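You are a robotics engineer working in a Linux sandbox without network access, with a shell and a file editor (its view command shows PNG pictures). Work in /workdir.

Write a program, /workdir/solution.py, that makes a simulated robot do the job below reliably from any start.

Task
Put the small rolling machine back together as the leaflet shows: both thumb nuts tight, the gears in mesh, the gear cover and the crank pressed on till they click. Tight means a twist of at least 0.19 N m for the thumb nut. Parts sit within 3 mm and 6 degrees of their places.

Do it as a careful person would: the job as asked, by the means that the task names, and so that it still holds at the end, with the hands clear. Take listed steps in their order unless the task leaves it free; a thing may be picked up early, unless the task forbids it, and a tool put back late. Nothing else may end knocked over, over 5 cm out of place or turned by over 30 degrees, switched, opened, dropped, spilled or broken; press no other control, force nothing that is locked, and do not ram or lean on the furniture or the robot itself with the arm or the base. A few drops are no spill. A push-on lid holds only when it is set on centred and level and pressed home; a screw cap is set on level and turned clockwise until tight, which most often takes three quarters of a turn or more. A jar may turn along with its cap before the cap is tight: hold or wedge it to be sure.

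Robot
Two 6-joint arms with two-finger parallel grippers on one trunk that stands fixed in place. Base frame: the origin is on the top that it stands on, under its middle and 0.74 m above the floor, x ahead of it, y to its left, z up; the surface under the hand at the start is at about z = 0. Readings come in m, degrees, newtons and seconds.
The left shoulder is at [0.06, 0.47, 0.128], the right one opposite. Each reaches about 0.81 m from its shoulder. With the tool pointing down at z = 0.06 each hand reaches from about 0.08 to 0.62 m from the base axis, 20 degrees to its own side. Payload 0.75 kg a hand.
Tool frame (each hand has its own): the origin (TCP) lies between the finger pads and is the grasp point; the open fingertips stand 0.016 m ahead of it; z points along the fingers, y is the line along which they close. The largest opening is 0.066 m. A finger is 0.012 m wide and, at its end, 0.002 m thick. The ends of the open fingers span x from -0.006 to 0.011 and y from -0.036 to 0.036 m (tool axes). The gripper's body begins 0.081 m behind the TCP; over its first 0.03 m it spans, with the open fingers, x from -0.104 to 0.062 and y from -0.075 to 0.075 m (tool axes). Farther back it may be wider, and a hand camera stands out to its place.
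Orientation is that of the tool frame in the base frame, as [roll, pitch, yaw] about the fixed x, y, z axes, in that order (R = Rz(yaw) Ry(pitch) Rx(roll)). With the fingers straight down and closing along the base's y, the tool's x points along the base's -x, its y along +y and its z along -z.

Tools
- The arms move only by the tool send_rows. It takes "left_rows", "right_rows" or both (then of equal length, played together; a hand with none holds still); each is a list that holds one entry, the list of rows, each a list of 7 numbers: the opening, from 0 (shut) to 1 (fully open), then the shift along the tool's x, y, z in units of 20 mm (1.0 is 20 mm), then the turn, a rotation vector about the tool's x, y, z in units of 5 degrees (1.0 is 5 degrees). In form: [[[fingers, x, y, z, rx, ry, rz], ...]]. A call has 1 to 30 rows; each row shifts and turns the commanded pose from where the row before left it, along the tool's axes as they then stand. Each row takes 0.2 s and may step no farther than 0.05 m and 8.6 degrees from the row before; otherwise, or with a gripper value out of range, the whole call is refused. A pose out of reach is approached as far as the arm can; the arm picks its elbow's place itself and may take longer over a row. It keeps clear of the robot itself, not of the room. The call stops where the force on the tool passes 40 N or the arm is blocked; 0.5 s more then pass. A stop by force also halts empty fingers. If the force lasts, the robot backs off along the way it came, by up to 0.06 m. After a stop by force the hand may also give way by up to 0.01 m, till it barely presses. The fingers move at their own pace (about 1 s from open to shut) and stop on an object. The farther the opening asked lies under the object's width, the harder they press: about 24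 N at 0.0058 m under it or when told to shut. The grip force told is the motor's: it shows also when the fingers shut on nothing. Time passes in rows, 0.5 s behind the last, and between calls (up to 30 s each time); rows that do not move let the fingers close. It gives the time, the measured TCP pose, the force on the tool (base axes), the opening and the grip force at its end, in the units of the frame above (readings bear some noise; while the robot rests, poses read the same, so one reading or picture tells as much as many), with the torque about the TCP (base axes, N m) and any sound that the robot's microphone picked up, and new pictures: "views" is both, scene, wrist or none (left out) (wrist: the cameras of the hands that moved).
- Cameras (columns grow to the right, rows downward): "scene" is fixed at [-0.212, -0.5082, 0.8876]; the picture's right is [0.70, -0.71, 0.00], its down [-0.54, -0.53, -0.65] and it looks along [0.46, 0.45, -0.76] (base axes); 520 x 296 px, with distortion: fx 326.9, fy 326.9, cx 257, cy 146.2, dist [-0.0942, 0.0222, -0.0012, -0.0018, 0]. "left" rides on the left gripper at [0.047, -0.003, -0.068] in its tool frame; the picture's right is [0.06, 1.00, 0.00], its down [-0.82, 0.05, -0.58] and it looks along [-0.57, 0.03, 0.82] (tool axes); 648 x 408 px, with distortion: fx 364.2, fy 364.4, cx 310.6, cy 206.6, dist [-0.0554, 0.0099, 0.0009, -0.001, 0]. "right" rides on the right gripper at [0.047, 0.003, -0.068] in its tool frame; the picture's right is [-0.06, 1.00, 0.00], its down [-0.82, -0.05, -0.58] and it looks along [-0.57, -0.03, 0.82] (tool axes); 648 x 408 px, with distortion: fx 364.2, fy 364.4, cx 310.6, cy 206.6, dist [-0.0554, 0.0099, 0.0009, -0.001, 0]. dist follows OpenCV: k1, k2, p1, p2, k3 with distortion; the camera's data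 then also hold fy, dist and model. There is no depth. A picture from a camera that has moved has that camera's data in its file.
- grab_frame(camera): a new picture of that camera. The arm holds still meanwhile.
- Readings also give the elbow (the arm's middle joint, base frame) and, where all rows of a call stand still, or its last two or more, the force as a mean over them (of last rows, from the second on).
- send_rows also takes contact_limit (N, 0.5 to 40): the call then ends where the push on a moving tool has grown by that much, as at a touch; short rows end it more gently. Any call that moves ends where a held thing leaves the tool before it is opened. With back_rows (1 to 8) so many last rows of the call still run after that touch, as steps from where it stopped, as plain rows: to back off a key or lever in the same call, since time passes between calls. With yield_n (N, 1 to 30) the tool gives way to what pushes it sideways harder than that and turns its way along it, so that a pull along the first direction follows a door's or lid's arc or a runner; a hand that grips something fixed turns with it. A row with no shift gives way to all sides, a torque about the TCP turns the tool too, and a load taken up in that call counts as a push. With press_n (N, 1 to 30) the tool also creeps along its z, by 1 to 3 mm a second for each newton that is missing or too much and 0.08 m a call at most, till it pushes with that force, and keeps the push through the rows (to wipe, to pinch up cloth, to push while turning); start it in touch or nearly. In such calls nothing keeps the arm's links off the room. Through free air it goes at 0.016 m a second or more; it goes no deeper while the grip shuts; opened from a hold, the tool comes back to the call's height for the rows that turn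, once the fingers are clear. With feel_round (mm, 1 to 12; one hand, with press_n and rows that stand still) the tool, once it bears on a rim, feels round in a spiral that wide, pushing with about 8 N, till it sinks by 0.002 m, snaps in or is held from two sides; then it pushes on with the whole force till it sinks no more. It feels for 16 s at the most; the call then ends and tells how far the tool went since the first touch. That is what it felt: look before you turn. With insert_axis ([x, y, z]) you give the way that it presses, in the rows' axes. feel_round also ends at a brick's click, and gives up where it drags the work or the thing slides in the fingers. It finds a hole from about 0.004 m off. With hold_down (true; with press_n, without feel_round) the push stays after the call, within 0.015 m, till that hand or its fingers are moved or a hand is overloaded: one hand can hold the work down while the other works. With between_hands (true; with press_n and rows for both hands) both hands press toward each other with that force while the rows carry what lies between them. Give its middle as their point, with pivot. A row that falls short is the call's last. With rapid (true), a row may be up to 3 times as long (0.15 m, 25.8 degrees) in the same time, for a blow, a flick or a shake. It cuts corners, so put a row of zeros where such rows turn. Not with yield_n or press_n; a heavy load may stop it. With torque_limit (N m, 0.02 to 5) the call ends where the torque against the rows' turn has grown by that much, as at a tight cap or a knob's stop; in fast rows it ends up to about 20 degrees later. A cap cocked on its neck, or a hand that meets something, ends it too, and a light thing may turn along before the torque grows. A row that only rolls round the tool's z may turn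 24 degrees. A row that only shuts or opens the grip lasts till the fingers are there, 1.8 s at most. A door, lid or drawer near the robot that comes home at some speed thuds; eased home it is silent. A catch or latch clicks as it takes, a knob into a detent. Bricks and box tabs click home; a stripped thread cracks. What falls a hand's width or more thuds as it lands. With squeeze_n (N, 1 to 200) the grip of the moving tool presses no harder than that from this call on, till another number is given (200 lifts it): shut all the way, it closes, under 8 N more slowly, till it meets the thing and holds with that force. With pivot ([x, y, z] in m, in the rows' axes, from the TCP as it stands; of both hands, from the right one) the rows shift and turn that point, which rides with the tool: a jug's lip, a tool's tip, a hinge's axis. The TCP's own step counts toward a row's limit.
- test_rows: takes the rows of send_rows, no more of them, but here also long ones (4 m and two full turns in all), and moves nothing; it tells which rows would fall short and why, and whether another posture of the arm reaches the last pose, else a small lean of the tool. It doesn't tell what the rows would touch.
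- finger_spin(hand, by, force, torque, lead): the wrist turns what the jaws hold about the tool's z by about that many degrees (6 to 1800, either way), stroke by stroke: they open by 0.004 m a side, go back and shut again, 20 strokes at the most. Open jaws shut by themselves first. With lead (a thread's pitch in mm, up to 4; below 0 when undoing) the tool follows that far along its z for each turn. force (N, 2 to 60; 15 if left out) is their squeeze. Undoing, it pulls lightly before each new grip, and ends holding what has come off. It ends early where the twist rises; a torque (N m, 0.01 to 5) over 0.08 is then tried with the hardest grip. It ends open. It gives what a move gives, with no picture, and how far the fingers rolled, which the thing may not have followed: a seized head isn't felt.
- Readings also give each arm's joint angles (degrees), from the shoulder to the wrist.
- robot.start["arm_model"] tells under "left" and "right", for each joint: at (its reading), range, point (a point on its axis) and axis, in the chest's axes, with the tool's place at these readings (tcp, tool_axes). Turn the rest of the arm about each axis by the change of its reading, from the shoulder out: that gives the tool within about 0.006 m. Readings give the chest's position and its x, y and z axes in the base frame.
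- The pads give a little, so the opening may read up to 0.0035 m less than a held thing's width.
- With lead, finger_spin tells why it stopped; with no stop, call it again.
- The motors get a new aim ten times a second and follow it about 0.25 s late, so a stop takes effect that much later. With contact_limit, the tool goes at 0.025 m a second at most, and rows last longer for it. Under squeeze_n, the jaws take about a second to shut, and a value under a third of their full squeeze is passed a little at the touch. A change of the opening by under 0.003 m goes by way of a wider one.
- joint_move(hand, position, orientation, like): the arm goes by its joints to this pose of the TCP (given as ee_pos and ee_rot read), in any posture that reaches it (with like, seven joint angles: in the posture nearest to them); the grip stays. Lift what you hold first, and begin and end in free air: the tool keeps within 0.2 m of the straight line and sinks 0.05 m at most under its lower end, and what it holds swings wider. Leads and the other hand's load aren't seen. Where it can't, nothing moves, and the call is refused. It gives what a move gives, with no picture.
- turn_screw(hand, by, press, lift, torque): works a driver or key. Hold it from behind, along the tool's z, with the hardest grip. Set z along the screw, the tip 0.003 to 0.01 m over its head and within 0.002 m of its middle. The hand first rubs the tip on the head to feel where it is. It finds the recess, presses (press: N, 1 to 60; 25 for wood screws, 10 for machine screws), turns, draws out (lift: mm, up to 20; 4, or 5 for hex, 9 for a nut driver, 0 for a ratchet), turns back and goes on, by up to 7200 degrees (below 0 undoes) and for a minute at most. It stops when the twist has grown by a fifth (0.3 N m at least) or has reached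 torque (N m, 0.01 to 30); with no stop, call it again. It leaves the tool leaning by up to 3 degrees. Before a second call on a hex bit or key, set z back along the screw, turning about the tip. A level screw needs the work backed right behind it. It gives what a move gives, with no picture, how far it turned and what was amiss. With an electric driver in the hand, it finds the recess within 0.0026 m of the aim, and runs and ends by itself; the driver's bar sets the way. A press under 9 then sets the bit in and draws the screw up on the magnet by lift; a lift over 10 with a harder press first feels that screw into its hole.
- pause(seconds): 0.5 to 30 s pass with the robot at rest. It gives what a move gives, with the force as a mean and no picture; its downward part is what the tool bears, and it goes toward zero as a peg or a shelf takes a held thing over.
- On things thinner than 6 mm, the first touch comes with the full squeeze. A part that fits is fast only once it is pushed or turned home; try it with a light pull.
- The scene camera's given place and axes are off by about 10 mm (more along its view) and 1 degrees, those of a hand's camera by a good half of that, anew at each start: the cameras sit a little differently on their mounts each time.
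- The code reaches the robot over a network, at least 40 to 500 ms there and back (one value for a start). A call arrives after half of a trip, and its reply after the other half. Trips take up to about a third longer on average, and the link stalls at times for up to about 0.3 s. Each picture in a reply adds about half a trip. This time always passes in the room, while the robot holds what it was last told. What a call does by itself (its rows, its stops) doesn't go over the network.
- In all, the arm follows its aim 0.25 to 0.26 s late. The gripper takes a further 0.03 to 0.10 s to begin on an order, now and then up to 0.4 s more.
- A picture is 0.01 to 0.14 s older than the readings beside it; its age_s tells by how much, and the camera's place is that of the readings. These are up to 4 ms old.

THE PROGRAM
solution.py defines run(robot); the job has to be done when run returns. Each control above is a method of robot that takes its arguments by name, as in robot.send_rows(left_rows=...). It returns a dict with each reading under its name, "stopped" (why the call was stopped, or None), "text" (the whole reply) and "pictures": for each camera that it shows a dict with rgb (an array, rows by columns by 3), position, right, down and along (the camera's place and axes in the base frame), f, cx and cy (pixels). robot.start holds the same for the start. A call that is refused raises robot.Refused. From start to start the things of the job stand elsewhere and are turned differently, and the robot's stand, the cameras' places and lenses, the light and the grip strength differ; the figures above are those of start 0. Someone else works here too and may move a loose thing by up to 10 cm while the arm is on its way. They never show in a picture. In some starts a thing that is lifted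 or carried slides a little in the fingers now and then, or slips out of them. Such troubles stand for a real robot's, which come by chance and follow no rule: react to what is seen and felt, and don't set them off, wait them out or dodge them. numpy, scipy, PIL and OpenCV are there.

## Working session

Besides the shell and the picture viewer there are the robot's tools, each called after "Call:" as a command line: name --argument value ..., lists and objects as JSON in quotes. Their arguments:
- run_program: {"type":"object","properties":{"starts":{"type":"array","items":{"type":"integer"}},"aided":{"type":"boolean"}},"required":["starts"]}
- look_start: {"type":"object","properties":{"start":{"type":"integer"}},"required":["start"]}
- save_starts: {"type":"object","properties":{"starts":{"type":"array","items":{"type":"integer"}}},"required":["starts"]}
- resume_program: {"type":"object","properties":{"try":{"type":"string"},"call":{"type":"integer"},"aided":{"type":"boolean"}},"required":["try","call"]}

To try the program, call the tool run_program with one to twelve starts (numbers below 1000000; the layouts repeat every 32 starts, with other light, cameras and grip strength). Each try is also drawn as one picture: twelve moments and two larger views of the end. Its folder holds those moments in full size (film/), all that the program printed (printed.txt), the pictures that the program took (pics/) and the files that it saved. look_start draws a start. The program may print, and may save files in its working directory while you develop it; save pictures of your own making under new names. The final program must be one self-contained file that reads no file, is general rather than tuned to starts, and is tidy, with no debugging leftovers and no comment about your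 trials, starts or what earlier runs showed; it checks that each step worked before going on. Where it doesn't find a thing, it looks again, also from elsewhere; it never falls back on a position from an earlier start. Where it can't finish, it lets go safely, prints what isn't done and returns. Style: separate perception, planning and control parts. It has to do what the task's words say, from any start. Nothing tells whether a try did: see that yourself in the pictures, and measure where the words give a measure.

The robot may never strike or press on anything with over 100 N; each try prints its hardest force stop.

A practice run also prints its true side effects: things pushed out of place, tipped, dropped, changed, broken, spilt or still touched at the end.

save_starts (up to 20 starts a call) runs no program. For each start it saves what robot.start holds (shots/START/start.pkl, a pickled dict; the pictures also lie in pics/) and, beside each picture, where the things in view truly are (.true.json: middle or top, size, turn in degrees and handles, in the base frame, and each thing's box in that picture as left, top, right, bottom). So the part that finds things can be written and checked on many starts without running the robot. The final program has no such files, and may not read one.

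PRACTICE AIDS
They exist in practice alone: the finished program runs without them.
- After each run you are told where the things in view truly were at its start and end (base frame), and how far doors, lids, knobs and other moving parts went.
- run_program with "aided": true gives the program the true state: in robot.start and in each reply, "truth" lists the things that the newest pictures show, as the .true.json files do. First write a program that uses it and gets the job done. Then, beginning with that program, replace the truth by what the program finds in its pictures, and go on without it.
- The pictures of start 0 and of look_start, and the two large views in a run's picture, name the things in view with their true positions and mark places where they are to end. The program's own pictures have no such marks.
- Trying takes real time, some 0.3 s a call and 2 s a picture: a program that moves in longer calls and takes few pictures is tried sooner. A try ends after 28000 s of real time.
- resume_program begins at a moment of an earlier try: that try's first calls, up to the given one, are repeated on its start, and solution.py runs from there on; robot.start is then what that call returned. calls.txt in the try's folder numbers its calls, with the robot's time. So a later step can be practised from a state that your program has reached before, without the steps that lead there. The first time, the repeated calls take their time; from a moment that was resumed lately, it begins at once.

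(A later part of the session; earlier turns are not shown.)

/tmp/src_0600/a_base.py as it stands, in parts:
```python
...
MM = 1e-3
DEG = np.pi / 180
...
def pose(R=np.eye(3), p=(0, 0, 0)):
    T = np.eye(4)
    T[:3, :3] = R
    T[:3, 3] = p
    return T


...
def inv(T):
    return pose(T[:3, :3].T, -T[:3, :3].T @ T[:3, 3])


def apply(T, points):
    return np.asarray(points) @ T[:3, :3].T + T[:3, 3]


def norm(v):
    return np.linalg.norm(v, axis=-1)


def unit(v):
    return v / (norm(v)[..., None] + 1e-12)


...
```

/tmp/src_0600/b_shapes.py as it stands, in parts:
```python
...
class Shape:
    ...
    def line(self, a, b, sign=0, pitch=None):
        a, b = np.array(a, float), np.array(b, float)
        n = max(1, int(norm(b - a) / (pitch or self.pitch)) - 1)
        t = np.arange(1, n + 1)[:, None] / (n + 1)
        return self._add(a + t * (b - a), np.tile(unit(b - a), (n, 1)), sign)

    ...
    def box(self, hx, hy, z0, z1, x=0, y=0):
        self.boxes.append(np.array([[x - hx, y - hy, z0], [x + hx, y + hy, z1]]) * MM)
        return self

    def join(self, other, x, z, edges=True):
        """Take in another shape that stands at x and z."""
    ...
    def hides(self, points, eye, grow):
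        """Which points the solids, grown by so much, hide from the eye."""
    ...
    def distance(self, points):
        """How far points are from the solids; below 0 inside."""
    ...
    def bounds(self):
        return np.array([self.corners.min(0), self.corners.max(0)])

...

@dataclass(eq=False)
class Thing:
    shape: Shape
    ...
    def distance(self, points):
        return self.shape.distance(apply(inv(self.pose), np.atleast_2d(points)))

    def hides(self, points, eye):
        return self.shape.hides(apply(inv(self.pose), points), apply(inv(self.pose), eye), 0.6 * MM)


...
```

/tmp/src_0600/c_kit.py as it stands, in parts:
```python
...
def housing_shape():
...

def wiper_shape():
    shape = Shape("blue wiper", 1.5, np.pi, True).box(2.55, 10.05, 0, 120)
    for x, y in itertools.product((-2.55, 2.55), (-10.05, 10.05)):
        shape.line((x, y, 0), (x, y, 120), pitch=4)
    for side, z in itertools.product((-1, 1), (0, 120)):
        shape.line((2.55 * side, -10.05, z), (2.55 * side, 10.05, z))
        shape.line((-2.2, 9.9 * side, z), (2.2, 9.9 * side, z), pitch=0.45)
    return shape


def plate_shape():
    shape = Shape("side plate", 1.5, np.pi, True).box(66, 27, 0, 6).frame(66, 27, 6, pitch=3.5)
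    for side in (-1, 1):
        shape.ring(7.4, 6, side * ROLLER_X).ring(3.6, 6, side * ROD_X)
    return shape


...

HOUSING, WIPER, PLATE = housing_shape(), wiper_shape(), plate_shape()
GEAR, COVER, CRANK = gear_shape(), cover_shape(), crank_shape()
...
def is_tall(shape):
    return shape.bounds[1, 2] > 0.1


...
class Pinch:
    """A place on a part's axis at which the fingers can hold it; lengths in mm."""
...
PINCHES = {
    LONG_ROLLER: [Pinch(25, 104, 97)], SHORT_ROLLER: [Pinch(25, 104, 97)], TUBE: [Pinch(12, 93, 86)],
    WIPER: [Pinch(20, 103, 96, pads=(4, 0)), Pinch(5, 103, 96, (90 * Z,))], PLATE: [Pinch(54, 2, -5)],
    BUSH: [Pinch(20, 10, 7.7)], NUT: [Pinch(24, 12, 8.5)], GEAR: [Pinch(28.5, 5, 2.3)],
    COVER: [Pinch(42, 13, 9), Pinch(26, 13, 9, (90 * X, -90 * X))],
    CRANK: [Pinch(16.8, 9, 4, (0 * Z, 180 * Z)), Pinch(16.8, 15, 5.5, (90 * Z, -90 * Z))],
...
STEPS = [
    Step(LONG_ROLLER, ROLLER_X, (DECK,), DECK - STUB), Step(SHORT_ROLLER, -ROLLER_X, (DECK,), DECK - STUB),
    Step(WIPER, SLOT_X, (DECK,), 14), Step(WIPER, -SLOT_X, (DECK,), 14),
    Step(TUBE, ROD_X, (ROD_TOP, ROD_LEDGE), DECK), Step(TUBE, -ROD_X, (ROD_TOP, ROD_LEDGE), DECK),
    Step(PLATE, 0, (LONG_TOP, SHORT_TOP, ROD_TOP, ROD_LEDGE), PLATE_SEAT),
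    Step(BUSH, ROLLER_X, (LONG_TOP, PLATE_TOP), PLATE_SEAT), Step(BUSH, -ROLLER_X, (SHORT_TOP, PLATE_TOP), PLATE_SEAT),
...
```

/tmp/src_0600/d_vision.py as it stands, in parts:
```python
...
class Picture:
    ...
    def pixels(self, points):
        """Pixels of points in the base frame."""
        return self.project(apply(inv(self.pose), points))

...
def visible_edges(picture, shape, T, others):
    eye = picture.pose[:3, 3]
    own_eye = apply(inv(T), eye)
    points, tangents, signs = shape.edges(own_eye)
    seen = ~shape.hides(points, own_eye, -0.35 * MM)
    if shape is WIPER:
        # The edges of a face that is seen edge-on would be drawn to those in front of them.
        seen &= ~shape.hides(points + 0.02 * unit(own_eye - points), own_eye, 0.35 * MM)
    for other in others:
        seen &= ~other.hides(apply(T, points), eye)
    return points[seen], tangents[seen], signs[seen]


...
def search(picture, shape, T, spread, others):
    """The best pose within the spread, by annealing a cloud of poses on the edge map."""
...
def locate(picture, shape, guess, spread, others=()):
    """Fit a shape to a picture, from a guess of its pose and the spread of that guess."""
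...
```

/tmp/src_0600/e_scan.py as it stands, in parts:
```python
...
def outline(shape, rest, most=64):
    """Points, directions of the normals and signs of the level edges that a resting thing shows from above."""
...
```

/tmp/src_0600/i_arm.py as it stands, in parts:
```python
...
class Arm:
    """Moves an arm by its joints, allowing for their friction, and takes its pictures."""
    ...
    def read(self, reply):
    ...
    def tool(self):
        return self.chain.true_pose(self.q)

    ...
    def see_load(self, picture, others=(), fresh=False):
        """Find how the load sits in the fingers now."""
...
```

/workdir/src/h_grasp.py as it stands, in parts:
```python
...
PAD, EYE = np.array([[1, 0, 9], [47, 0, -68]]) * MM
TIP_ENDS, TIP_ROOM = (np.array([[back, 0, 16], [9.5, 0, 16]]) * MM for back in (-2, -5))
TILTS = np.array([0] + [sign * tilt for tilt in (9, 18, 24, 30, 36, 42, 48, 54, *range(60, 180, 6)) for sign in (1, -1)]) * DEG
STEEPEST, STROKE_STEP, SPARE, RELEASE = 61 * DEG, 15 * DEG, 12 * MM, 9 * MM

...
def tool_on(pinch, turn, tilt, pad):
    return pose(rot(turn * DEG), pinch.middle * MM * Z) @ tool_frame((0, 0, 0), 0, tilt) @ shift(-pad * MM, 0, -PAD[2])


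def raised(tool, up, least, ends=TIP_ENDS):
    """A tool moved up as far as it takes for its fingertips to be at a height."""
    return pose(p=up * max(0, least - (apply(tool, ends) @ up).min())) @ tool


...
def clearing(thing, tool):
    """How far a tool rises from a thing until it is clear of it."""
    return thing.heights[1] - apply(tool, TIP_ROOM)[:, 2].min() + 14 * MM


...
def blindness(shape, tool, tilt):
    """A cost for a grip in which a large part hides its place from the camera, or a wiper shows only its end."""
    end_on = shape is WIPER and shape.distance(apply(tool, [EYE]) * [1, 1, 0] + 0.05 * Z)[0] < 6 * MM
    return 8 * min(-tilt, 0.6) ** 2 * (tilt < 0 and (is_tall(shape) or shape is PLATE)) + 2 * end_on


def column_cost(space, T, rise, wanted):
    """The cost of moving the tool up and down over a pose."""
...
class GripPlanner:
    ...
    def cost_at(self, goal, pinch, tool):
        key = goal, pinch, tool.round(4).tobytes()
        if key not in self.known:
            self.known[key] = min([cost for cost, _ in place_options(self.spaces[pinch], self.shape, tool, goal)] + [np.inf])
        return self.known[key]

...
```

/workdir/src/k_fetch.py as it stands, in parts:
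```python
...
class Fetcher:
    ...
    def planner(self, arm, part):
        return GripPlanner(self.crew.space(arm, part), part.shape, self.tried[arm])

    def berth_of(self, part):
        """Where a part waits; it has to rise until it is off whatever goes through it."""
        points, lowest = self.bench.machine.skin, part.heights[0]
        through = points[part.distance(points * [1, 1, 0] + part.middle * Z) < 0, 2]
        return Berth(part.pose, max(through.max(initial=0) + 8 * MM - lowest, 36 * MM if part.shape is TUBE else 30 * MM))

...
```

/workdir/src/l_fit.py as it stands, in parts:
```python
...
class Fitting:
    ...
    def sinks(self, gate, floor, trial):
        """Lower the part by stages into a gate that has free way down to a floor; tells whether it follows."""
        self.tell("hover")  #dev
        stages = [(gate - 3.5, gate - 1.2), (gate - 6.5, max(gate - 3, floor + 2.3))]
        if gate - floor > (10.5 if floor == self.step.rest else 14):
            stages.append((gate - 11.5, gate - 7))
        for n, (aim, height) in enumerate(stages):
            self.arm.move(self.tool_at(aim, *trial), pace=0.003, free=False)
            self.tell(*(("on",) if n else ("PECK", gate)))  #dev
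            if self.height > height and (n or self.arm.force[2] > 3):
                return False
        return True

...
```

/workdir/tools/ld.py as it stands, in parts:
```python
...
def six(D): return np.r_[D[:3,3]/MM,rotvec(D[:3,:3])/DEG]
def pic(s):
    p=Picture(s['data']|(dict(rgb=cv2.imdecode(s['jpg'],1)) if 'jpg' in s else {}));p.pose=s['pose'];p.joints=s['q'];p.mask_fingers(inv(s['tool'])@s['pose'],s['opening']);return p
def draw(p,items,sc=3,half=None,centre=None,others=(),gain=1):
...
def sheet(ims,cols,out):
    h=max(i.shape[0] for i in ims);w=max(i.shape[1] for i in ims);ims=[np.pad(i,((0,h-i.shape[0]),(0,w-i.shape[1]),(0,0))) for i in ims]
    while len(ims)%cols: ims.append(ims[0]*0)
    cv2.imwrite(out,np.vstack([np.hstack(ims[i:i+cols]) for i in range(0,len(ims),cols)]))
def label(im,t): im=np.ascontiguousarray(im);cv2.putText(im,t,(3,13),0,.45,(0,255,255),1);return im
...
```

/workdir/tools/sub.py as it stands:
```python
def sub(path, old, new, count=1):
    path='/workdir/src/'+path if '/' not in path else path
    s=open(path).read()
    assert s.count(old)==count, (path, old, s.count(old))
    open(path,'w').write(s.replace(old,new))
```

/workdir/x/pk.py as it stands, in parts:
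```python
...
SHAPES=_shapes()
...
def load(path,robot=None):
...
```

View /workdir/v/a.png

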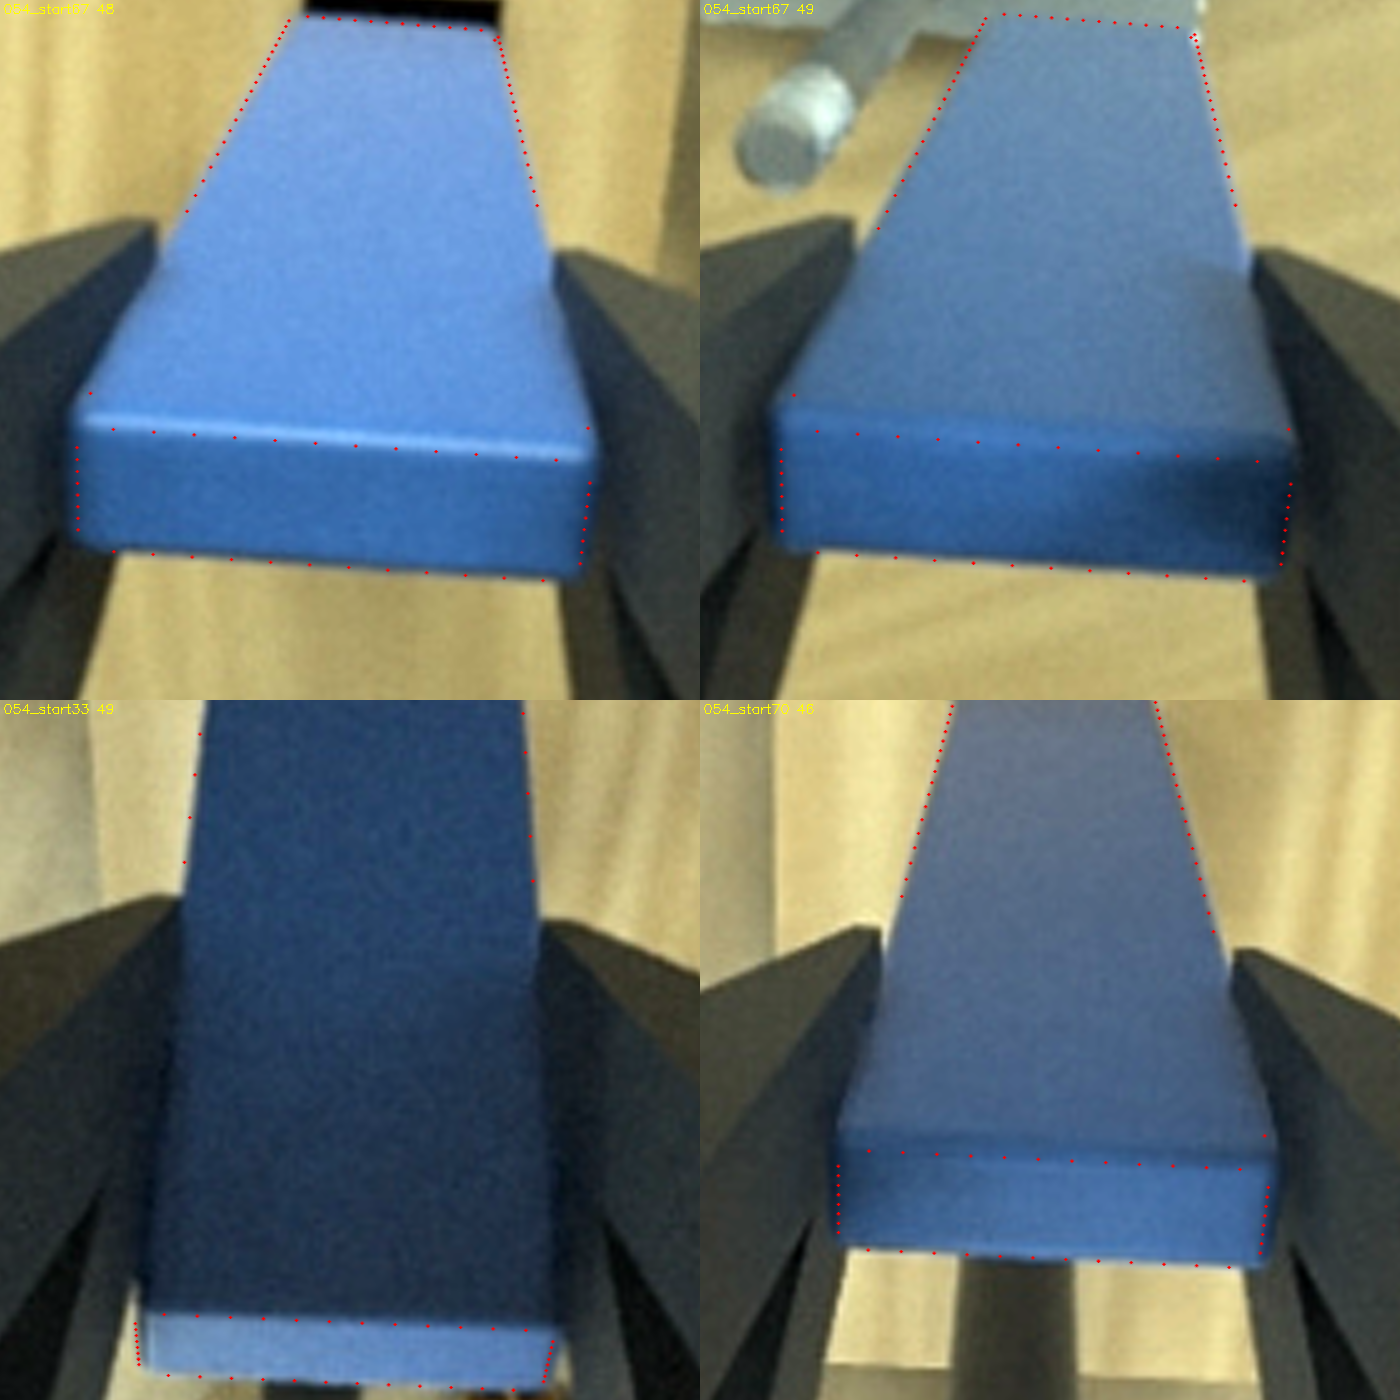

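```bash
cd /workdir; export OMP_NUM_THREADS=1 OPENBLAS_NUM_THREADS=1; cp -r src /tmp/src_0700; cat > /tmp/e.py <<'EOF'
exec(open('tools/sub.py').read())
sub('b_shapes.py','''@dataclass(eq=False)
class Thing:''','''class Bar(Shape):
    """An upright box with rounded edges."""

    def __init__(self, name, hx, hy, length, radius):
        super().__init__(name, 1.5, np.pi, True)
        self.box(hx, hy, 0, length).radius = radius * MM
        hx, hy, ends = hx - radius, hy - radius, (radius, length - radius)
        for x, y in itertools.product((-hx, hx), (-hy, hy)):
            self.line((x, y, ends[0]), (x, y, ends[1]), pitch=4)
        for side, z in itertools.product((-1, 1), ends):
            self.line((side * hx, -hy, z), (side * hx, hy, z), pitch=1.2)
            self.line((-hx, side * hy, z), (hx, side * hy, z), pitch=0.45)

    def edges(self, eye):
        """A rounded edge shows where the view grazes it; from near by it shows only as an outline."""
        outward = unit(np.sign(self.points - self.bounds.mean(0)) * (np.abs(self.tangents) < 0.5))
        grazed = unit(np.cross(self.tangents, eye - self.points))
        match = np.einsum("nk,nk->n", grazed, outward)[:, None]
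        points = self.points + self.radius * np.where(np.abs(match) > 0.7, grazed * np.sign(match), outward)
        shows = (np.abs(match[:, 0]) > 0.7) | (norm(eye - points) > 0.1)
        # Where a face is seen edge-on, its far edges would be drawn to those in front of them.
        shows &= ~self.hides(points + 0.02 * unit(eye - points), eye, 0.1 * MM)
        return points[shows], self.tangents[shows], self.signs[shows]


@dataclass(eq=False)
class Thing:''')
s=open('src/c_kit.py').read();a=s.index('def wiper_shape');b=s.index('def plate_shape');open('src/c_kit.py','w').write(s[:a]+s[b:])
sub('c_kit.py','housing_shape(), wiper_shape(), plate_shape()','housing_shape(), Bar("blue wiper", 3, 10, 120, 0.8), plate_shape()')
sub('c_kit.py','Pinch(5, 103, 96, (90 * Z,))','Pinch(6, 103, 96, (90 * Z,))')
sub('d_vision.py','''    if shape is WIPER:
        # The edges of a face that is seen edge-on would be drawn to those in front of them.
        seen &= ~shape.hides(points + 0.02 * unit(own_eye - points), own_eye, 0.35 * MM)
''','')
EOF
python /tmp/e.py; cat > tools/t_wip.py <<'EOF'
# refit the held wiper in logged pictures; t_wip.py runs
exec(open('/workdir/tools/ld.py').read());cv2.setNumThreads(1)
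import re
def nums(s): return [float(x) for x in re.findall(r'-?\d+\.?\d*',s)]
out=[]
for d in sorted(sum((glob.glob('/workdir/runs/'+g+'*') for g in sys.argv[1:]),[])):
    S=pickle.load(open(d+'/shots.pkl','rb'));L=open(d+'/log.txt').read()
    for k in (2,3):
        m=re.search(r'STATE step %d .*?STATE'%k,L,re.S)
        if not m: continue
        t=m[0];pk=re.search(r'pick.*tilt (-?\d+)',t);ids=[int(i) for i in re.findall(r'trk (\d+) see_load',t)[:2]];P=re.findall(r'PECK 26 \[(.*?)\]',t)
        if len(ids)<2 or t.count(' pick ')>1: continue
        seat=re.search(r'seat 3 \[(.*?)\]',t);seat=nums(seat[1])
        class A: pass
        a=A();s=S[ids[0]];a.load=Thing(WIPER,inv(s['tool'])@s['fits'][0][1]);sup=[]
        for j,i in enumerate(ids):
            s=S[i];a.tool=s['tool'];a.held=Thing(WIPER,a.tool@a.load.pose);n,g,T,sp,o=s['fits'][0];p=pic(s)
            Arm.see_load(a,p,[Thing(SHAPES[x],y) for x,y in o],j==0)
            sup.append(locate(p,WIPER,a.tool@a.load.pose,sp[0]*.01).support)
        dlt=six(inv(T)@a.tool@a.load.pose);pe=np.array(nums(P[0]))
        print(d[14:],k,'tilt',pk[1],'pecks',len(P),'sup',np.array(sup),'new-old',dlt[:5],'seat z %.1f -> %.1f'%(seat[2],seat[2]+dlt[2]),'peck1',pe[:2],flush=True)
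        if len(P)<3: out.append([seat[2],seat[2]+dlt[2]])
print(np.mean(out,0),np.std(out,0))
EOF
python tools/t_wip.py 053 054
```

```text
053_start13 2 tilt 9 pecks 2 sup [0.87 0.94] new-old [ 0.23 -0.07  0.3  -0.07 -0.45] seat z 11.8 -> 12.1 peck1 [-1.36 -0.36]
053_start13 3 tilt 9 pecks 2 sup [0.89 0.88] new-old [-0.17  0.18  3.21  0.25 -0.71] seat z 12.6 -> 15.8 peck1 [0.96 1.88]
053_start14 2 tilt 18 pecks 1 sup [0.85 0.88] new-old [ 0.33 -0.25  0.16 -0.12 -0.27] seat z 14.2 -> 14.3 peck1 [ 0.04 -1.55]
053_start14 3 tilt 9 pecks 2 sup [0.85 0.89] new-old [ 0.13 -0.18  1.06 -0.15 -0.42] seat z 12.6 -> 13.7 peck1 [-0.13  1.74]
053_start33 2 tilt 18 pecks 2 sup [0.84 0.8 ] new-old [ 0.34 -0.35  1.56 -0.32 -0.46] seat z 12.2 -> 13.7 peck1 [1.5  0.24]
053_start33 3 tilt -18 pecks 1 sup [0.84 0.83] new-old [-0.2  -0.15  1.41 -0.2  -0.99] seat z 12.5 -> 13.9 peck1 [0.73 0.73]
053_start48 2 tilt 18 pecks 1 sup [0.85 0.92] new-old [ 0.45  0.2  -1.49 -0.04 -0.15] seat z 12.2 -> 10.7 peck1 [ 0.28 -0.85]
053_start48 3 tilt 9 pecks 1 sup [0.89 0.97] new-old [ 0.22 -0.1   0.53 -0.08 -0.3 ] seat z 13.6 -> 14.1 peck1 [-0.56  0.13]
053_start50 2 tilt 9 pecks 1 sup [0.9  0.94] new-old [ 0.23 -0.1   0.4  -0.06 -0.28] seat z 12.2 -> 12.6 peck1 [0.43 0.52]
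053_start50 3 tilt -9 pecks 1 sup [0.85 0.88] new-old [-0.15  0.08  1.01  0.12 -0.55] seat z 12.4 -> 13.4 peck1 [-0.06  1.21]
053_start54 2 tilt 24 pecks 1 sup [0.87 0.87] new-old [ 0.33  0.23  1.39  0.2  -0.43] seat z 11.9 -> 13.3 peck1 [ 0.64 -0.44]
053_start54 3 tilt 18 pecks 1 sup [0.93 0.95] new-old [ 0.24  0.06  0.44  0.03 -0.27] seat z 15.1 -> 15.5 peck1 [-0.02 -1.28]
053_start83 2 tilt 9 pecks 2 sup [0.89 0.9 ] new-old [ 0.19  0.07  0.57  0.07 -0.29] seat z 11.8 -> 12.4 peck1 [-1.1  -1.67]
053_start83 3 tilt 3 pecks 1 sup [0.92 0.92] new-old [ 0.11  0.04  1.55  0.11 -0.45] seat z 11.5 -> 13.0 peck1 [ 0.7  -0.21]
054_start33 2 tilt 18 pecks 1 sup [0.9  0.87] new-old [ 0.29  0.01  0.91  0.07 -0.38] seat z 10.9 -> 11.8 peck1 [ 0.62 -0.67]
054_start33 3 tilt -18 pecks 5 sup [0.94 0.96] new-old [-0.03 -0.1   0.97 -0.1  -0.67] seat z 13.1 -> 14.0 peck1 [0.48 0.52]
054_start34 2 tilt 30 pecks 79 sup [0.89 0.73] new-old [-2.29  0.09  0.01  0.01  1.36] seat z 14.2 -> 14.2 peck1 [1.15 0.11]
054_start34 3 tilt -18 pecks 1 sup [0.91 0.88] new-old [ 0.05 -0.08  1.05 -0.06 -0.92] seat z 13.3 -> 14.3 peck1 [0.13 0.05]
054_start65 2 tilt 18 pecks 1 sup [0.87 0.9 ] new-old [ 0.28 -0.19  0.71 -0.16 -0.36] seat z 12.1 -> 12.8 peck1 [-0.01  0.38]
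054_start65 3 tilt -18 pecks 1 sup [0.92 0.99] new-old [-0.11  0.04  0.65  0.07 -0.52] seat z 12.4 -> 13.0 peck1 [0.93 1.47]
054_start66 2 tilt 30 pecks 98 sup [0.84 0.75] new-old [ 6.41  0.19 -0.06  0.05 -2.86] seat z 12.9 -> 12.8 peck1 [ 0.76 -0.46]
054_start66 3 tilt -18 pecks 1 sup [0.91 0.88] new-old [-0.16 -0.01  0.55 -0.01 -0.35] seat z 14.1 -> 14.6 peck1 [1.58 1.52]
054_start67 2 tilt 18 pecks 1 sup [0.89 0.87] new-old [ 0.42 -0.14  1.14 -0.3  -0.47] seat z 12.1 -> 13.3 peck1 [0.25 0.81]
054_start68 2 tilt 9 pecks 1 sup [0.83 0.91] new-old [-0.08  0.2   1.69  0.21 -0.52] seat z 12.0 -> 13.7 peck1 [0.72 0.55]
054_start68 3 tilt 9 pecks 2 sup [0.85 0.88] new-old [-0.15  0.18  2.18  0.29 -0.66] seat z 12.0 -> 14.2 peck1 [-0.08  0.73]
054_start69 2 tilt 6 pecks 1 sup [0.87 0.9 ] new-old [ 0.17 -0.21  1.45 -0.19 -0.48] seat z 11.6 -> 13.1 peck1 [ 0.47 -0.01]
054_start69 3 tilt -9 pecks 1 sup [0.75 0.8 ] new-old [-0.28 -0.13  2.4  -0.24 -1.15] seat z 11.6 -> 14.0 peck1 [ 1.06 -0.02]
054_start70 2 tilt 9 pecks 1 sup [0.83 0.95] new-old [ 0.21  0.05  0.34  0.02 -0.22] seat z 12.0 -> 12.4 peck1 [-0.26 -0.51]
054_start70 3 tilt 9 pecks 1 sup [0.8  0.86] new-old [-0.11 -0.07  2.53 -0.09 -0.65] seat z 11.7 -> 14.3 peck1 [-0.48  0.38]
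[12.39 13.46] [0.92 1.1 ]
```

```bash
cd /workdir; export OMP_NUM_THREADS=1 OPENBLAS_NUM_THREADS=1; cat > /tmp/d.py <<'EOF'
exec(open('/workdir/tools/ld.py').read())
for path in ('runs/054_start34/state_127.gz',glob.glob('runs/054_start66/state_1[0-9][0-9].gz')[-1]):
  job,n,tr=load(path);print(path,job.done);job.done=2;f=job.fetcher;b=job.bench;arm=job.crew.left
  for part in [p for p in b.parts if p.shape is WIPER]:
    for step in STEPS[2:4]:
      goal=job.goal(step);src=f.berth_of(part);pl=f.planner(arm,part);pinch=PINCHES[WIPER][0];row=[]
      for tilt in range(-45,61,3):
        best=[]
        for pad in (4,0):
          tool=raised(tool_on(pinch,0*Z,tilt*DEG,pad),Z,pinch.tips*MM,TIP_ROOM)
          a=min(column_cost(pl.spaces[pinch],src.pose@t@tool,max(src.rise,clearing(part,src.pose@t@tool)),.01) for t in WIPER.spins);c=pl.cost_at(goal,pinch,tool)
          best.append((a,c))
        row.append('%d:%s'%(tilt,'/'.join(('%.1f'%(a+c) if a+c<np.inf else 's'*int(a==np.inf)+'g'*int(c==np.inf)) for a,c in best)))
      print((part.middle/MM).round(),step.x,' '.join(row))
EOF
python /tmp/d.py
```

```text
runs/054_start34/state_127.gz 2
[172. 402.  66.] 32 -45:sg/sg -42:sg/sg -39:sg/sg -36:sg/sg -33:g/g -30:g/g -27:g/g -24:g/g -21:g/g -18:g/g -15:3.0/g -12:2.1/g -9:s/sg -6:s/sg -3:s/s 0:s/s 3:s/s 6:s/s 9:2.0/s 12:0.6/2.4 15:0.7/2.5 18:0.9/2.6 21:1.0/3.1 24:1.2/g 27:1.5/g 30:2.3/g 33:s/s 36:sg/sg 39:sg/sg 42:sg/sg 45:g/sg 48:sg/sg 51:sg/sg 54:sg/sg 57:sg/sg 60:sg/sg
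[172. 402.  66.] -32 -45:sg/sg -42:sg/sg -39:sg/sg -36:sg/sg -33:g/g -30:g/g -27:2.8/g -24:2.4/1.4 -21:2.0/1.2 -18:1.8/1.0 -15:1.6/0.8 -12:1.4/0.8 -9:s/s -6:s/s -3:s/s 0:s/s 3:sg/s 6:sg/s 9:g/s 12:g/2.6 15:g/2.8 18:g/3.1 21:3.0/3.7 24:3.1/3.6 27:g/g 30:g/g 33:sg/sg 36:sg/sg 39:sg/sg 42:sg/sg 45:g/sg 48:sg/sg 51:sg/sg 54:sg/sg 57:sg/sg 60:sg/sg
[163. 343.  66.] 32 -45:g/g -42:g/g -39:g/g -36:g/g -33:g/g -30:g/g -27:sg/g -24:sg/sg -21:sg/sg -18:sg/sg -15:s/sg -12:s/sg -9:s/sg -6:s/sg -3:s/s 0:s/s 3:s/s 6:s/s 9:s/s 12:s/s 15:s/s 18:s/s 21:s/s 24:s/sg 27:0.8/g 30:1.6/g 33:1.4/3.0 36:g/g 39:g/g 42:g/g 45:g/g 48:g/g 51:g/g 54:g/g 57:g/g 60:g/g
[163. 343.  66.] -32 -45:g/g -42:g/g -39:g/g -36:g/g -33:g/g -30:g/g -27:s/g -24:s/s -21:s/s -18:s/s -15:s/s -12:s/s -9:s/s -6:s/s -3:s/s 0:s/s 3:sg/s 6:sg/s 9:sg/s 12:sg/s 15:sg/s 18:sg/s 21:s/s 24:s/s 27:g/g 30:g/g 33:g/g 36:g/g 39:g/g 42:g/g 45:g/g 48:g/g 51:g/g 54:g/g 57:g/g 60:g/g
runs/054_start66/state_125.gz 2
[172. 402.  66.] 32 -45:sg/sg -42:sg/sg -39:sg/sg -36:sg/sg -33:g/g -30:g/g -27:g/g -24:g/g -21:g/g -18:g/g -15:3.1/g -12:2.2/g -9:s/sg -6:s/sg -3:s/s 0:s/s 3:s/s 6:s/s 9:1.5/s 12:0.7/2.5 15:0.8/2.6 18:1.0/2.7 21:1.2/3.2 24:1.4/g 27:1.7/g 30:2.5/g 33:s/s 36:sg/sg 39:sg/sg 42:sg/sg 45:g/sg 48:sg/sg 51:sg/sg 54:sg/sg 57:sg/sg 60:sg/sg
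[172. 402.  66.] -32 -45:sg/sg -42:sg/sg -39:sg/sg -36:sg/sg -33:g/g -30:g/g -27:3.0/g -24:2.5/1.5 -21:2.1/1.3 -18:1.9/1.2 -15:1.7/0.9 -12:1.4/0.8 -9:s/s -6:s/s -3:s/s 0:s/s 3:sg/s 6:sg/s 9:g/s 12:g/2.7 15:g/2.8 18:2.9/3.2 21:3.1/3.8 24:3.2/3.8 27:g/g 30:g/g 33:sg/sg 36:sg/sg 39:sg/sg 42:sg/sg 45:g/sg 48:sg/sg 51:sg/sg 54:sg/sg 57:sg/sg 60:sg/sg
[163. 343.  66.] 32 -45:g/g -42:g/g -39:g/g -36:g/g -33:g/g -30:g/g -27:sg/g -24:sg/sg -21:sg/sg -18:sg/sg -15:s/sg -12:s/sg -9:s/sg -6:s/sg -3:s/s 0:s/s 3:s/s 6:s/s 9:s/s 12:s/s 15:s/s 18:s/s 21:s/s 24:s/sg 27:0.7/g 30:1.8/g 33:1.4/3.0 36:g/g 39:g/g 42:g/g 45:g/g 48:g/g 51:g/g 54:g/g 57:g/g 60:g/g
[163. 343.  66.] -32 -45:g/g -42:g/g -39:g/g -36:g/g -33:g/g -30:g/g -27:s/g -24:s/s -21:s/s -18:s/s -15:s/s -12:s/s -9:s/s -6:s/s -3:s/s 0:s/s 3:sg/s 6:sg/s 9:sg/s 12:sg/s 15:sg/s 18:s/s 21:s/s 24:s/s 27:g/g 30:g/g 33:g/g 36:g/g 39:g/g 42:g/g 45:g/g 48:g/g 51:g/g 54:g/g 57:g/g 60:g/g
```

```bash
cd /workdir; export OMP_NUM_THREADS=1 OPENBLAS_NUM_THREADS=1; cat > /tmp/e.py <<'EOF'
exec(open('tools/sub.py').read())
sub('b_shapes.py','eye, 0.1 * MM)','eye, 0.5 * MM)')
sub('h_grasp.py','''TILTS = np.array([0] + [sign * tilt for tilt in (9, 18, 24, 30, 36, 42, 48, 54, *range(60, 180, 6)) for sign in (1, -1)]) * DEG
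''','''TILTS = np.array([0] + [sign * tilt for tilt in (*range(6, 42, 3), *range(42, 180, 6)) for sign in (1, -1)]) * DEG
''')
sub('h_grasp.py','''    end_on = shape is WIPER and shape.distance(apply(tool, [EYE]) * [1, 1, 0] + 0.05 * Z)[0] < 6 * MM
    return 8 * min(-tilt, 0.6) ** 2 * (tilt < 0 and (is_tall(shape) or shape is PLATE)) + 2 * end_on
''','''    hiding = np.clip(-tilt, 0, 0.6) ** 2 * (is_tall(shape) or shape is PLATE)
    end_on = max(0, 1 - shape.distance(apply(tool, [EYE]) * [1, 1, 0] + 0.05 * Z)[0] / (6 * MM)) * (shape is WIPER)
    return 8 * hiding + 3 * end_on
''')
EOF
python /tmp/e.py; python tools/t_wip.py 054_start34 054_start66 053_start54 054_start68; cat > /tmp/d.py <<'EOF'
exec(open('/workdir/tools/ld.py').read())
ims=[]
for r,ids in (('054_start34',(43,44,46,50,56,62)),('054_start67',(48,49,50,53,55,57,60,63,66,70,71,80))):
    S=pickle.load(open(f'runs/{r}/shots.pkl','rb'))
    class A: pass
    a=A();s=S[ids[0]];a.load=Thing(WIPER,inv(s['tool'])@s['fits'][0][1])
    for i in range(ids[0],ids[-1]+1):
        s=S[i]
        if not s['fits'] or s['fits'][0][0]!='blue wiper': continue
        a.tool=s['tool'];a.held=Thing(WIPER,a.tool@a.load.pose);n,g,T,sp,o=s['fits'][0];p=pic(s)
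        ok=Arm.see_load(a,p,[Thing(SHAPES[x],y) for x,y in o],i==ids[0]);N=a.tool@a.load.pose
        if i in ids: ims.append(label(draw(p,[(WIPER,N,[])],2,85,p.pixels(apply(N,[0,0,.1])),gain=1.5),f'{r[4:]} {i} {ok} {six(inv(T)@N)[[0,2,4]].round(1)}'))
sheet(ims,5,'v/a.png')
EOF
python /tmp/d.py
```

```text
053_start54 2 tilt 24 pecks 1 sup [0.87 0.87] new-old [ 0.33  0.23  1.39  0.2  -0.43] seat z 11.9 -> 13.3 peck1 [ 0.64 -0.44]
053_start54 3 tilt 18 pecks 1 sup [0.93 0.95] new-old [ 0.24  0.06  0.44  0.03 -0.27] seat z 15.1 -> 15.5 peck1 [-0.02 -1.28]
054_start34 2 tilt 30 pecks 79 sup [0.86 0.86] new-old [ 1.82  0.09  0.33  0.03 -0.64] seat z 14.2 -> 14.6 peck1 [1.15 0.11]
054_start34 3 tilt -18 pecks 1 sup [0.91 0.88] new-old [ 0.05 -0.08  1.05 -0.06 -0.92] seat z 13.3 -> 14.3 peck1 [0.13 0.05]
054_start66 2 tilt 30 pecks 98 sup [0.84 0.75] new-old [ 6.41  0.19 -0.06  0.05 -2.86] seat z 12.9 -> 12.8 peck1 [ 0.76 -0.46]
054_start66 3 tilt -18 pecks 1 sup [0.91 0.88] new-old [-0.16 -0.01  0.55 -0.01 -0.35] seat z 14.1 -> 14.6 peck1 [1.58 1.52]
054_start68 2 tilt 9 pecks 1 sup [0.83 0.91] new-old [-0.08  0.2   1.69  0.21 -0.52] seat z 12.0 -> 13.7 peck1 [0.72 0.55]
054_start68 3 tilt 9 pecks 2 sup [0.85 0.88] new-old [-0.15  0.18  2.18  0.29 -0.66] seat z 12.0 -> 14.2 peck1 [-0.08  0.73]
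[13.04 14.26] [1.2 0.7]
```

View /workdir/v/a.png

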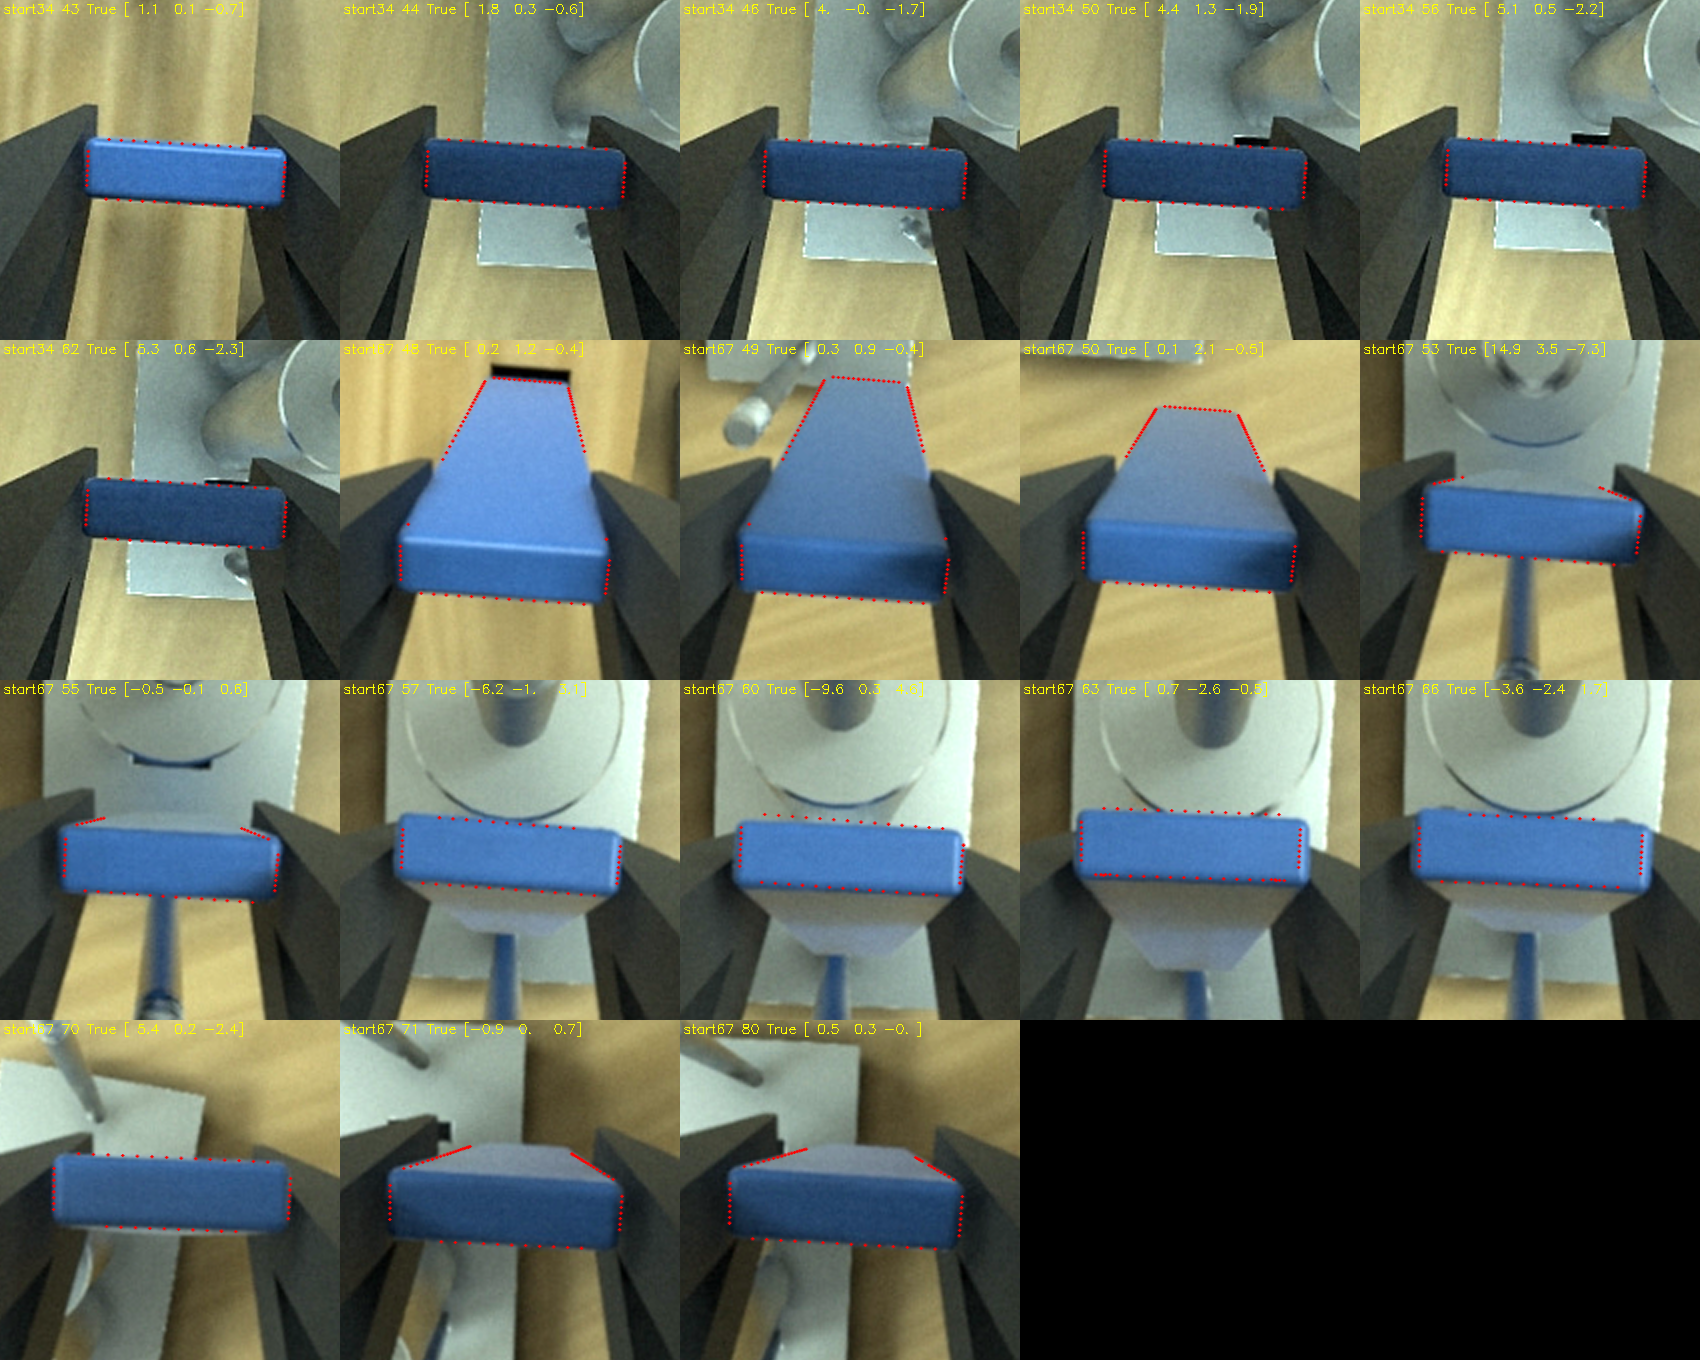

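```bash
cd /workdir; export OMP_NUM_THREADS=1 OPENBLAS_NUM_THREADS=1; cat > /tmp/e.py <<'EOF'
exec(open('tools/sub.py').read())
sub('b_shapes.py','points + 0.02 * unit(eye - points), eye, 0.5 * MM)','points + 0.35 * (eye - points), eye, 0.5 * MM)')
sub('l_fit.py','''            stages.append((gate - 11.5, gate - 7))
''','''            stages += [(gate - 9, gate - 4.8), (gate - 11.5, gate - 7)]
''')
EOF
python /tmp/e.py; for r in 65 68; do grep -v confirm runs/054_start$r/log.txt | awk '/STATE step 9 /,/STATE step 10 /' | grep -E "pick|put|#|DROP|FOUND|MISS|see_load|stroke|anew|NOTE|plans" | cut -c1-190 | head -48; echo; done; python tools/nutturn.py 054
```

```text
383 plans thumb nut ['1.7', 'inf']
383 plans thumb nut ['inf', '0.9']
393 pick right thumb nut tilt -0 lean 0 [ 0.98  0.66  0.11  0.06 -0.04  0.36] open 0.0237 33.1 [1.2 0.4 3.6]
395    trk 79 see_load thumb nut 0.9 77 [ 0.6  0.1 -0.4  0.1 -0.9  0. ]
396    # send_rows stopped in row 10 (right hand): the held thing left the tool; the commanded pose is now the measured one
396 DROPPED thumb nut [ 309.33 -107.51  145.77]
409 FOUND thumb nut [ 299.88 -178.04    8.3 ] lean 180
409 plans thumb nut ['1.7', 'inf']
409 plans thumb nut ['inf', 'inf', '8.8']
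419 pick left thumb nut tilt 18 lean 0 [-0.04  0.41  1.34 -0.15  0.18 -0.09] open 0.0237 32.4 [-0.1  0.8  1.8]
420    # send_rows stopped in row 5 (left hand): the held thing left the tool; the commanded pose is now the measured one
420 DROPPED thumb nut [273.63 179.81  36.25]
433 FOUND thumb nut [272.03 178.98   8.3 ] lean 0
433 plans thumb nut ['inf', 'inf', '8.8']
433 plans thumb nut ['1.8', 'inf']
442 pick left thumb nut tilt -24 lean 0 [ 0.01 -0.83 -0.12  0.16 -0.27  0.28] open 0.0228 33.0 [-0.1  1.   5.5]
444    trk 96 see_load thumb nut 0.92 76 [0.2 0.1 0.3 0.3 0.8 0. ]
446    trk 97 see_load thumb nut 0.94 77 [ 0.2 -0.  -0.2  0.  -0.2 -0. ]
461 stroke plans ['1.8', '1.9'] (22, np.float64(0.0))
464 anew 0 [ -1.44   0.02 -26.36]
474   stroke 315 {'torque_limit': 0.15}  [0.12 0.   0.05] [-0.6  3.2 -0.2] 0.0228
484   stroke 315 {'torque_limit': 0.15}  [-0.14 -0.02  0.06] [-0.6  1.5 -6.3] 0.0228
492   stroke 315 {'torque_limit': 0.15}  [ 0.06 -0.05  0.05] [ 0.7 -2.5 -0.2] 0.0237
502   stroke 315 {'torque_limit': 0.15}  [-0.01 -0.06  0.08] [ 0.  -2.   0.2] 0.0237
510   stroke 315 {'torque_limit': 0.15}  [-0.06 -0.05  0.03] [-1.   3.9 -2.5] 0.0228
520   stroke 315 {'torque_limit': 0.15}  [ 0.03 -0.12  0.07] [ 0.7 -1.5  3.6] 0.0228
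526   stroke 180 {'torque_limit': 0.15}  [-0.13 -0.14  0.05] [-1.7  1.5 -0.3] 0.0237
533   stroke 47 {'torque_limit': 0.22}  [-0.21 -0.1   0.07] [-3.6  3.9 -0.4] 0.0237
538   stroke 47 {'torque_limit': 0.22}  [-0.05 -0.09  0.1 ] [-2.5  1.1  0.1] 0.0228
543   stroke 48 {'torque_limit': 0.22}  [-0.17 -0.13  0.1 ] [-1.6  3.3 -1.2] 0.0237
549   stroke 47 {'torque_limit': 0.22}  [-0.16 -0.05  0.01] [-2.5  3.8 -0.2] 0.0237
554   stroke 47 {'torque_limit': 0.22}  [-0.2  -0.13  0.05] [-2.2  4.9  0.4] 0.0228
560   stroke 47 {'torque_limit': 0.22}  [-0.07 -0.06  0.03] [-1.7  2.1  0.8] 0.0234
568   stroke 47 {'torque_limit': 0.22}  [-0.02 -0.1   0.06] [-0.5  3.1  0.7] 0.0237
576   stroke 47 {'torque_limit': 0.22}  [-0.01  0.03  0.09] [-3.   3.3 -0.3] 0.0231
581   stroke 47 {'torque_limit': 0.22}  [-0.12 -0.07  0.15] [-2.2  3.9  0.8] 0.0228
586    # send_rows stopped in row 7 (left hand): the torque grew by the amount asked; the commanded pose is now the measured one
586   stroke 16 {'torque_limit': 0.22} stopped in row 7 (left hand): the torque grew by t [-0.04 -0.03 -0.09] [-0.1  1.1  0.8] 0.0228
589 NOTE anew 0 [-1.04  4.22 -9.19]
601    # send_rows stopped in row 8 (left hand): the torque grew by the amount asked; the commanded pose is now the measured one
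601   stroke 17 {'torque_limit': 0.22} stopped in row 8 (left hand): the torque grew by t [-0.01 -0.04 -0.21] [-1.1  1.2  0.2] 0.0228
609   stroke 27 {}  [0.09 0.01 0.33] [-3.6  3.5 -0.4] 0.0231

407 plans thumb nut ['inf', '5.7', '3.4']
407 plans thumb nut ['inf', '5.5', '3.3']
417 pick right thumb nut tilt 9 lean 0 [-0.05 -0.08  0.93  0.09  0.14  0.08] open 0.0236 33.2 [0.4 0.3 2.4]
419    trk 83 see_load thumb nut 0.85 76 [ 0.4  0.  -0.6 -0.  -0.6  0. ]
421    trk 84 see_load thumb nut 0.78 76 [ 0.1 -0.  -0.2  0.  -0.1 -0. ]
429 put right thumb nut tilt 10 lean 0 [109.33  -0.31   8.3 ]
430 plans thumb nut ['inf', '5.7', '2.7']
430 plans thumb nut ['0.8', '5.8']
443 pick left thumb nut tilt 9 lean 0 [-1.11 -0.66 -1.52  0.21 -0.17  0.14] open 0.023 32.6 [-0.1  1.2  0.1]
445    trk 87 see_load thumb nut 0.89 76 [ 0.5  0.1 -0.4  0.1  0.4 -0. ]
446    # send_rows stopped in row 10 (left hand): the held thing left the tool; the commanded pose is now the measured one
446 DROPPED thumb nut [270.46  97.92 217.77]
465 FOUND thumb nut [293.96  87.93   8.3 ] lean 180
465 plans thumb nut ['inf', '5.7', '3.4']
465 plans thumb nut ['inf', 'inf', '10.5']
472 plans thumb nut ['inf', '5.7', '3.5']
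472 plans thumb nut ['inf', 'inf', '10.5']
479 MISSING thumb nut
489 FOUND thumb nut [ 474.99 -205.55    8.3 ] lean 0
489 plans thumb nut ['inf', 'inf', '10.5']
489 plans thumb nut ['inf', '5.8', '3.6']
499 pick right thumb nut tilt -9 lean 0 [ 0.55 -0.53 -0.68  0.05 -0.18 -0.06] open 0.0236 32.8 [-0.3  0.6  3.7]
501    trk 109 see_load thumb nut 0.9 77 [ 0.5  0.  -0.5 -0.  -1.1  0. ]
503    trk 110 see_load thumb nut 0.95 77 [ 0.1  0.  -0.1 -0.  -0.1  0. ]
510 put right thumb nut tilt -8 lean 0 [111.02   0.04   8.3 ]
511 plans thumb nut ['inf', 'inf', '10.5']
511 plans thumb nut ['0.9', '5.8']
521 pick left thumb nut tilt -9 lean 0 [-0.64 -0.5   0.64  0.09 -0.13  0.15] open 0.023 33.2 [-0.1 -0.5  3.9]
523    trk 113 see_load thumb nut 1.0 74 [ 0.   0.   0.3 -0.1  0.3 -0. ]
525    trk 114 see_load thumb nut 0.83 74 [-0.1 -0.1  0.1  0.  -0.   0. ]
537 stroke plans ['1.2', 'inf'] (22, np.float64(0.0))
540 anew 0 [  0.43   2.86 -29.28]
551   stroke 315 {'torque_limit': 0.15}  [ 0.   -0.05  0.05] [-0.5 -0.4  0.3] 0.0235
560   stroke 315 {'torque_limit': 0.15}  [-0.14 -0.07  0.06] [ 0.5  0.1 -0.4] 0.0238
569   stroke 315 {'torque_limit': 0.15}  [0.   0.07 0.07] [-1.4  1.4 -6.7] 0.0233
578   stroke 315 {'torque_limit': 0.15}  [ 0.03 -0.02  0.04] [-0.8  1.9 -5.9] 0.023
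589   stroke 315 {'torque_limit': 0.15}  [ 0.1  -0.1   0.05] [ 0.3 -0.2 -0.3] 0.0235
599   stroke 315 {'torque_limit': 0.15}  [ 0.05 -0.08  0.04] [-0.6  0.3  0.7] 0.0238
606   stroke 180 {'torque_limit': 0.15}  [-0.13  0.    0.05] [ 0.  -0.2  0.4] 0.0235
615   stroke 47 {'torque_limit': 0.22}  [0.08 0.08 0.03] [-2.   1.9  2. ] 0.0231
623   stroke 47 {'torque_limit': 0.22}  [0.16 0.1  0.05] [-2.2  2.9  0.5] 0.0238
628   stroke 48 {'torque_limit': 0.22}  [-0.21 -0.22  0.09] [-3.3  1.8 -0.2] 0.0233
633    # send_rows stopped in row 11 (left hand): the torque grew by the amount asked; the commanded pose is now the measured one
633   stroke 25 {'torque_limit': 0.22} stopped in row 11 (left hand): the torque grew by  [-0.07 -0.14 -0.19] [0.  0.5 0.1] 0.023
636 NOTE anew 0 [-1.62  2.18 -5.78]
645    # send_rows stopped in row 3 (left hand): the torque grew by the amount asked; the commanded pose is now the measured one
645   stroke 4 {'torque_limit': 0.22} stopped in row 3 (left hand): the torque grew by t [-0.02 -0.09 -0.16] [ 0.7  1.  -1.7] 0.0236
650   stroke 27 {}  [0.03 0.02 0.09] [-2.1  1.3  2.1] 0.0233

/054_start33 [2, 35, 37, 51] hy-1 [-59, -11, 25, 38] hy+0
/054_start34 [3, 38, 42, 49] hy-1 [1, 34, 35, 46] hy-2
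/054_start65 [-26, -22, -20, -13] hy-1 [-47, 1, 22, 26] hy+3
/054_start66 [-9, -3, -1, 4] hy-1 [37, 38, 39, 44] hy+1
/054_start67 [14, 20, 21, 27] hy+2 [34, 38, 40, 45] hy+0
/054_start68 [53, 73, 78, 83] hy+2 [-12, 21, 23, 29] hy-3
/054_start69 [2, 30, 33, 34] hy-3 [-94, -47, -1, 33] hy-1 [0, 46, 80] hy+0 [0, 34] hy+0
/054_start70 [26, 34, 35, 39] hy+1 [-5, 23, 24, 30] hy-1
```

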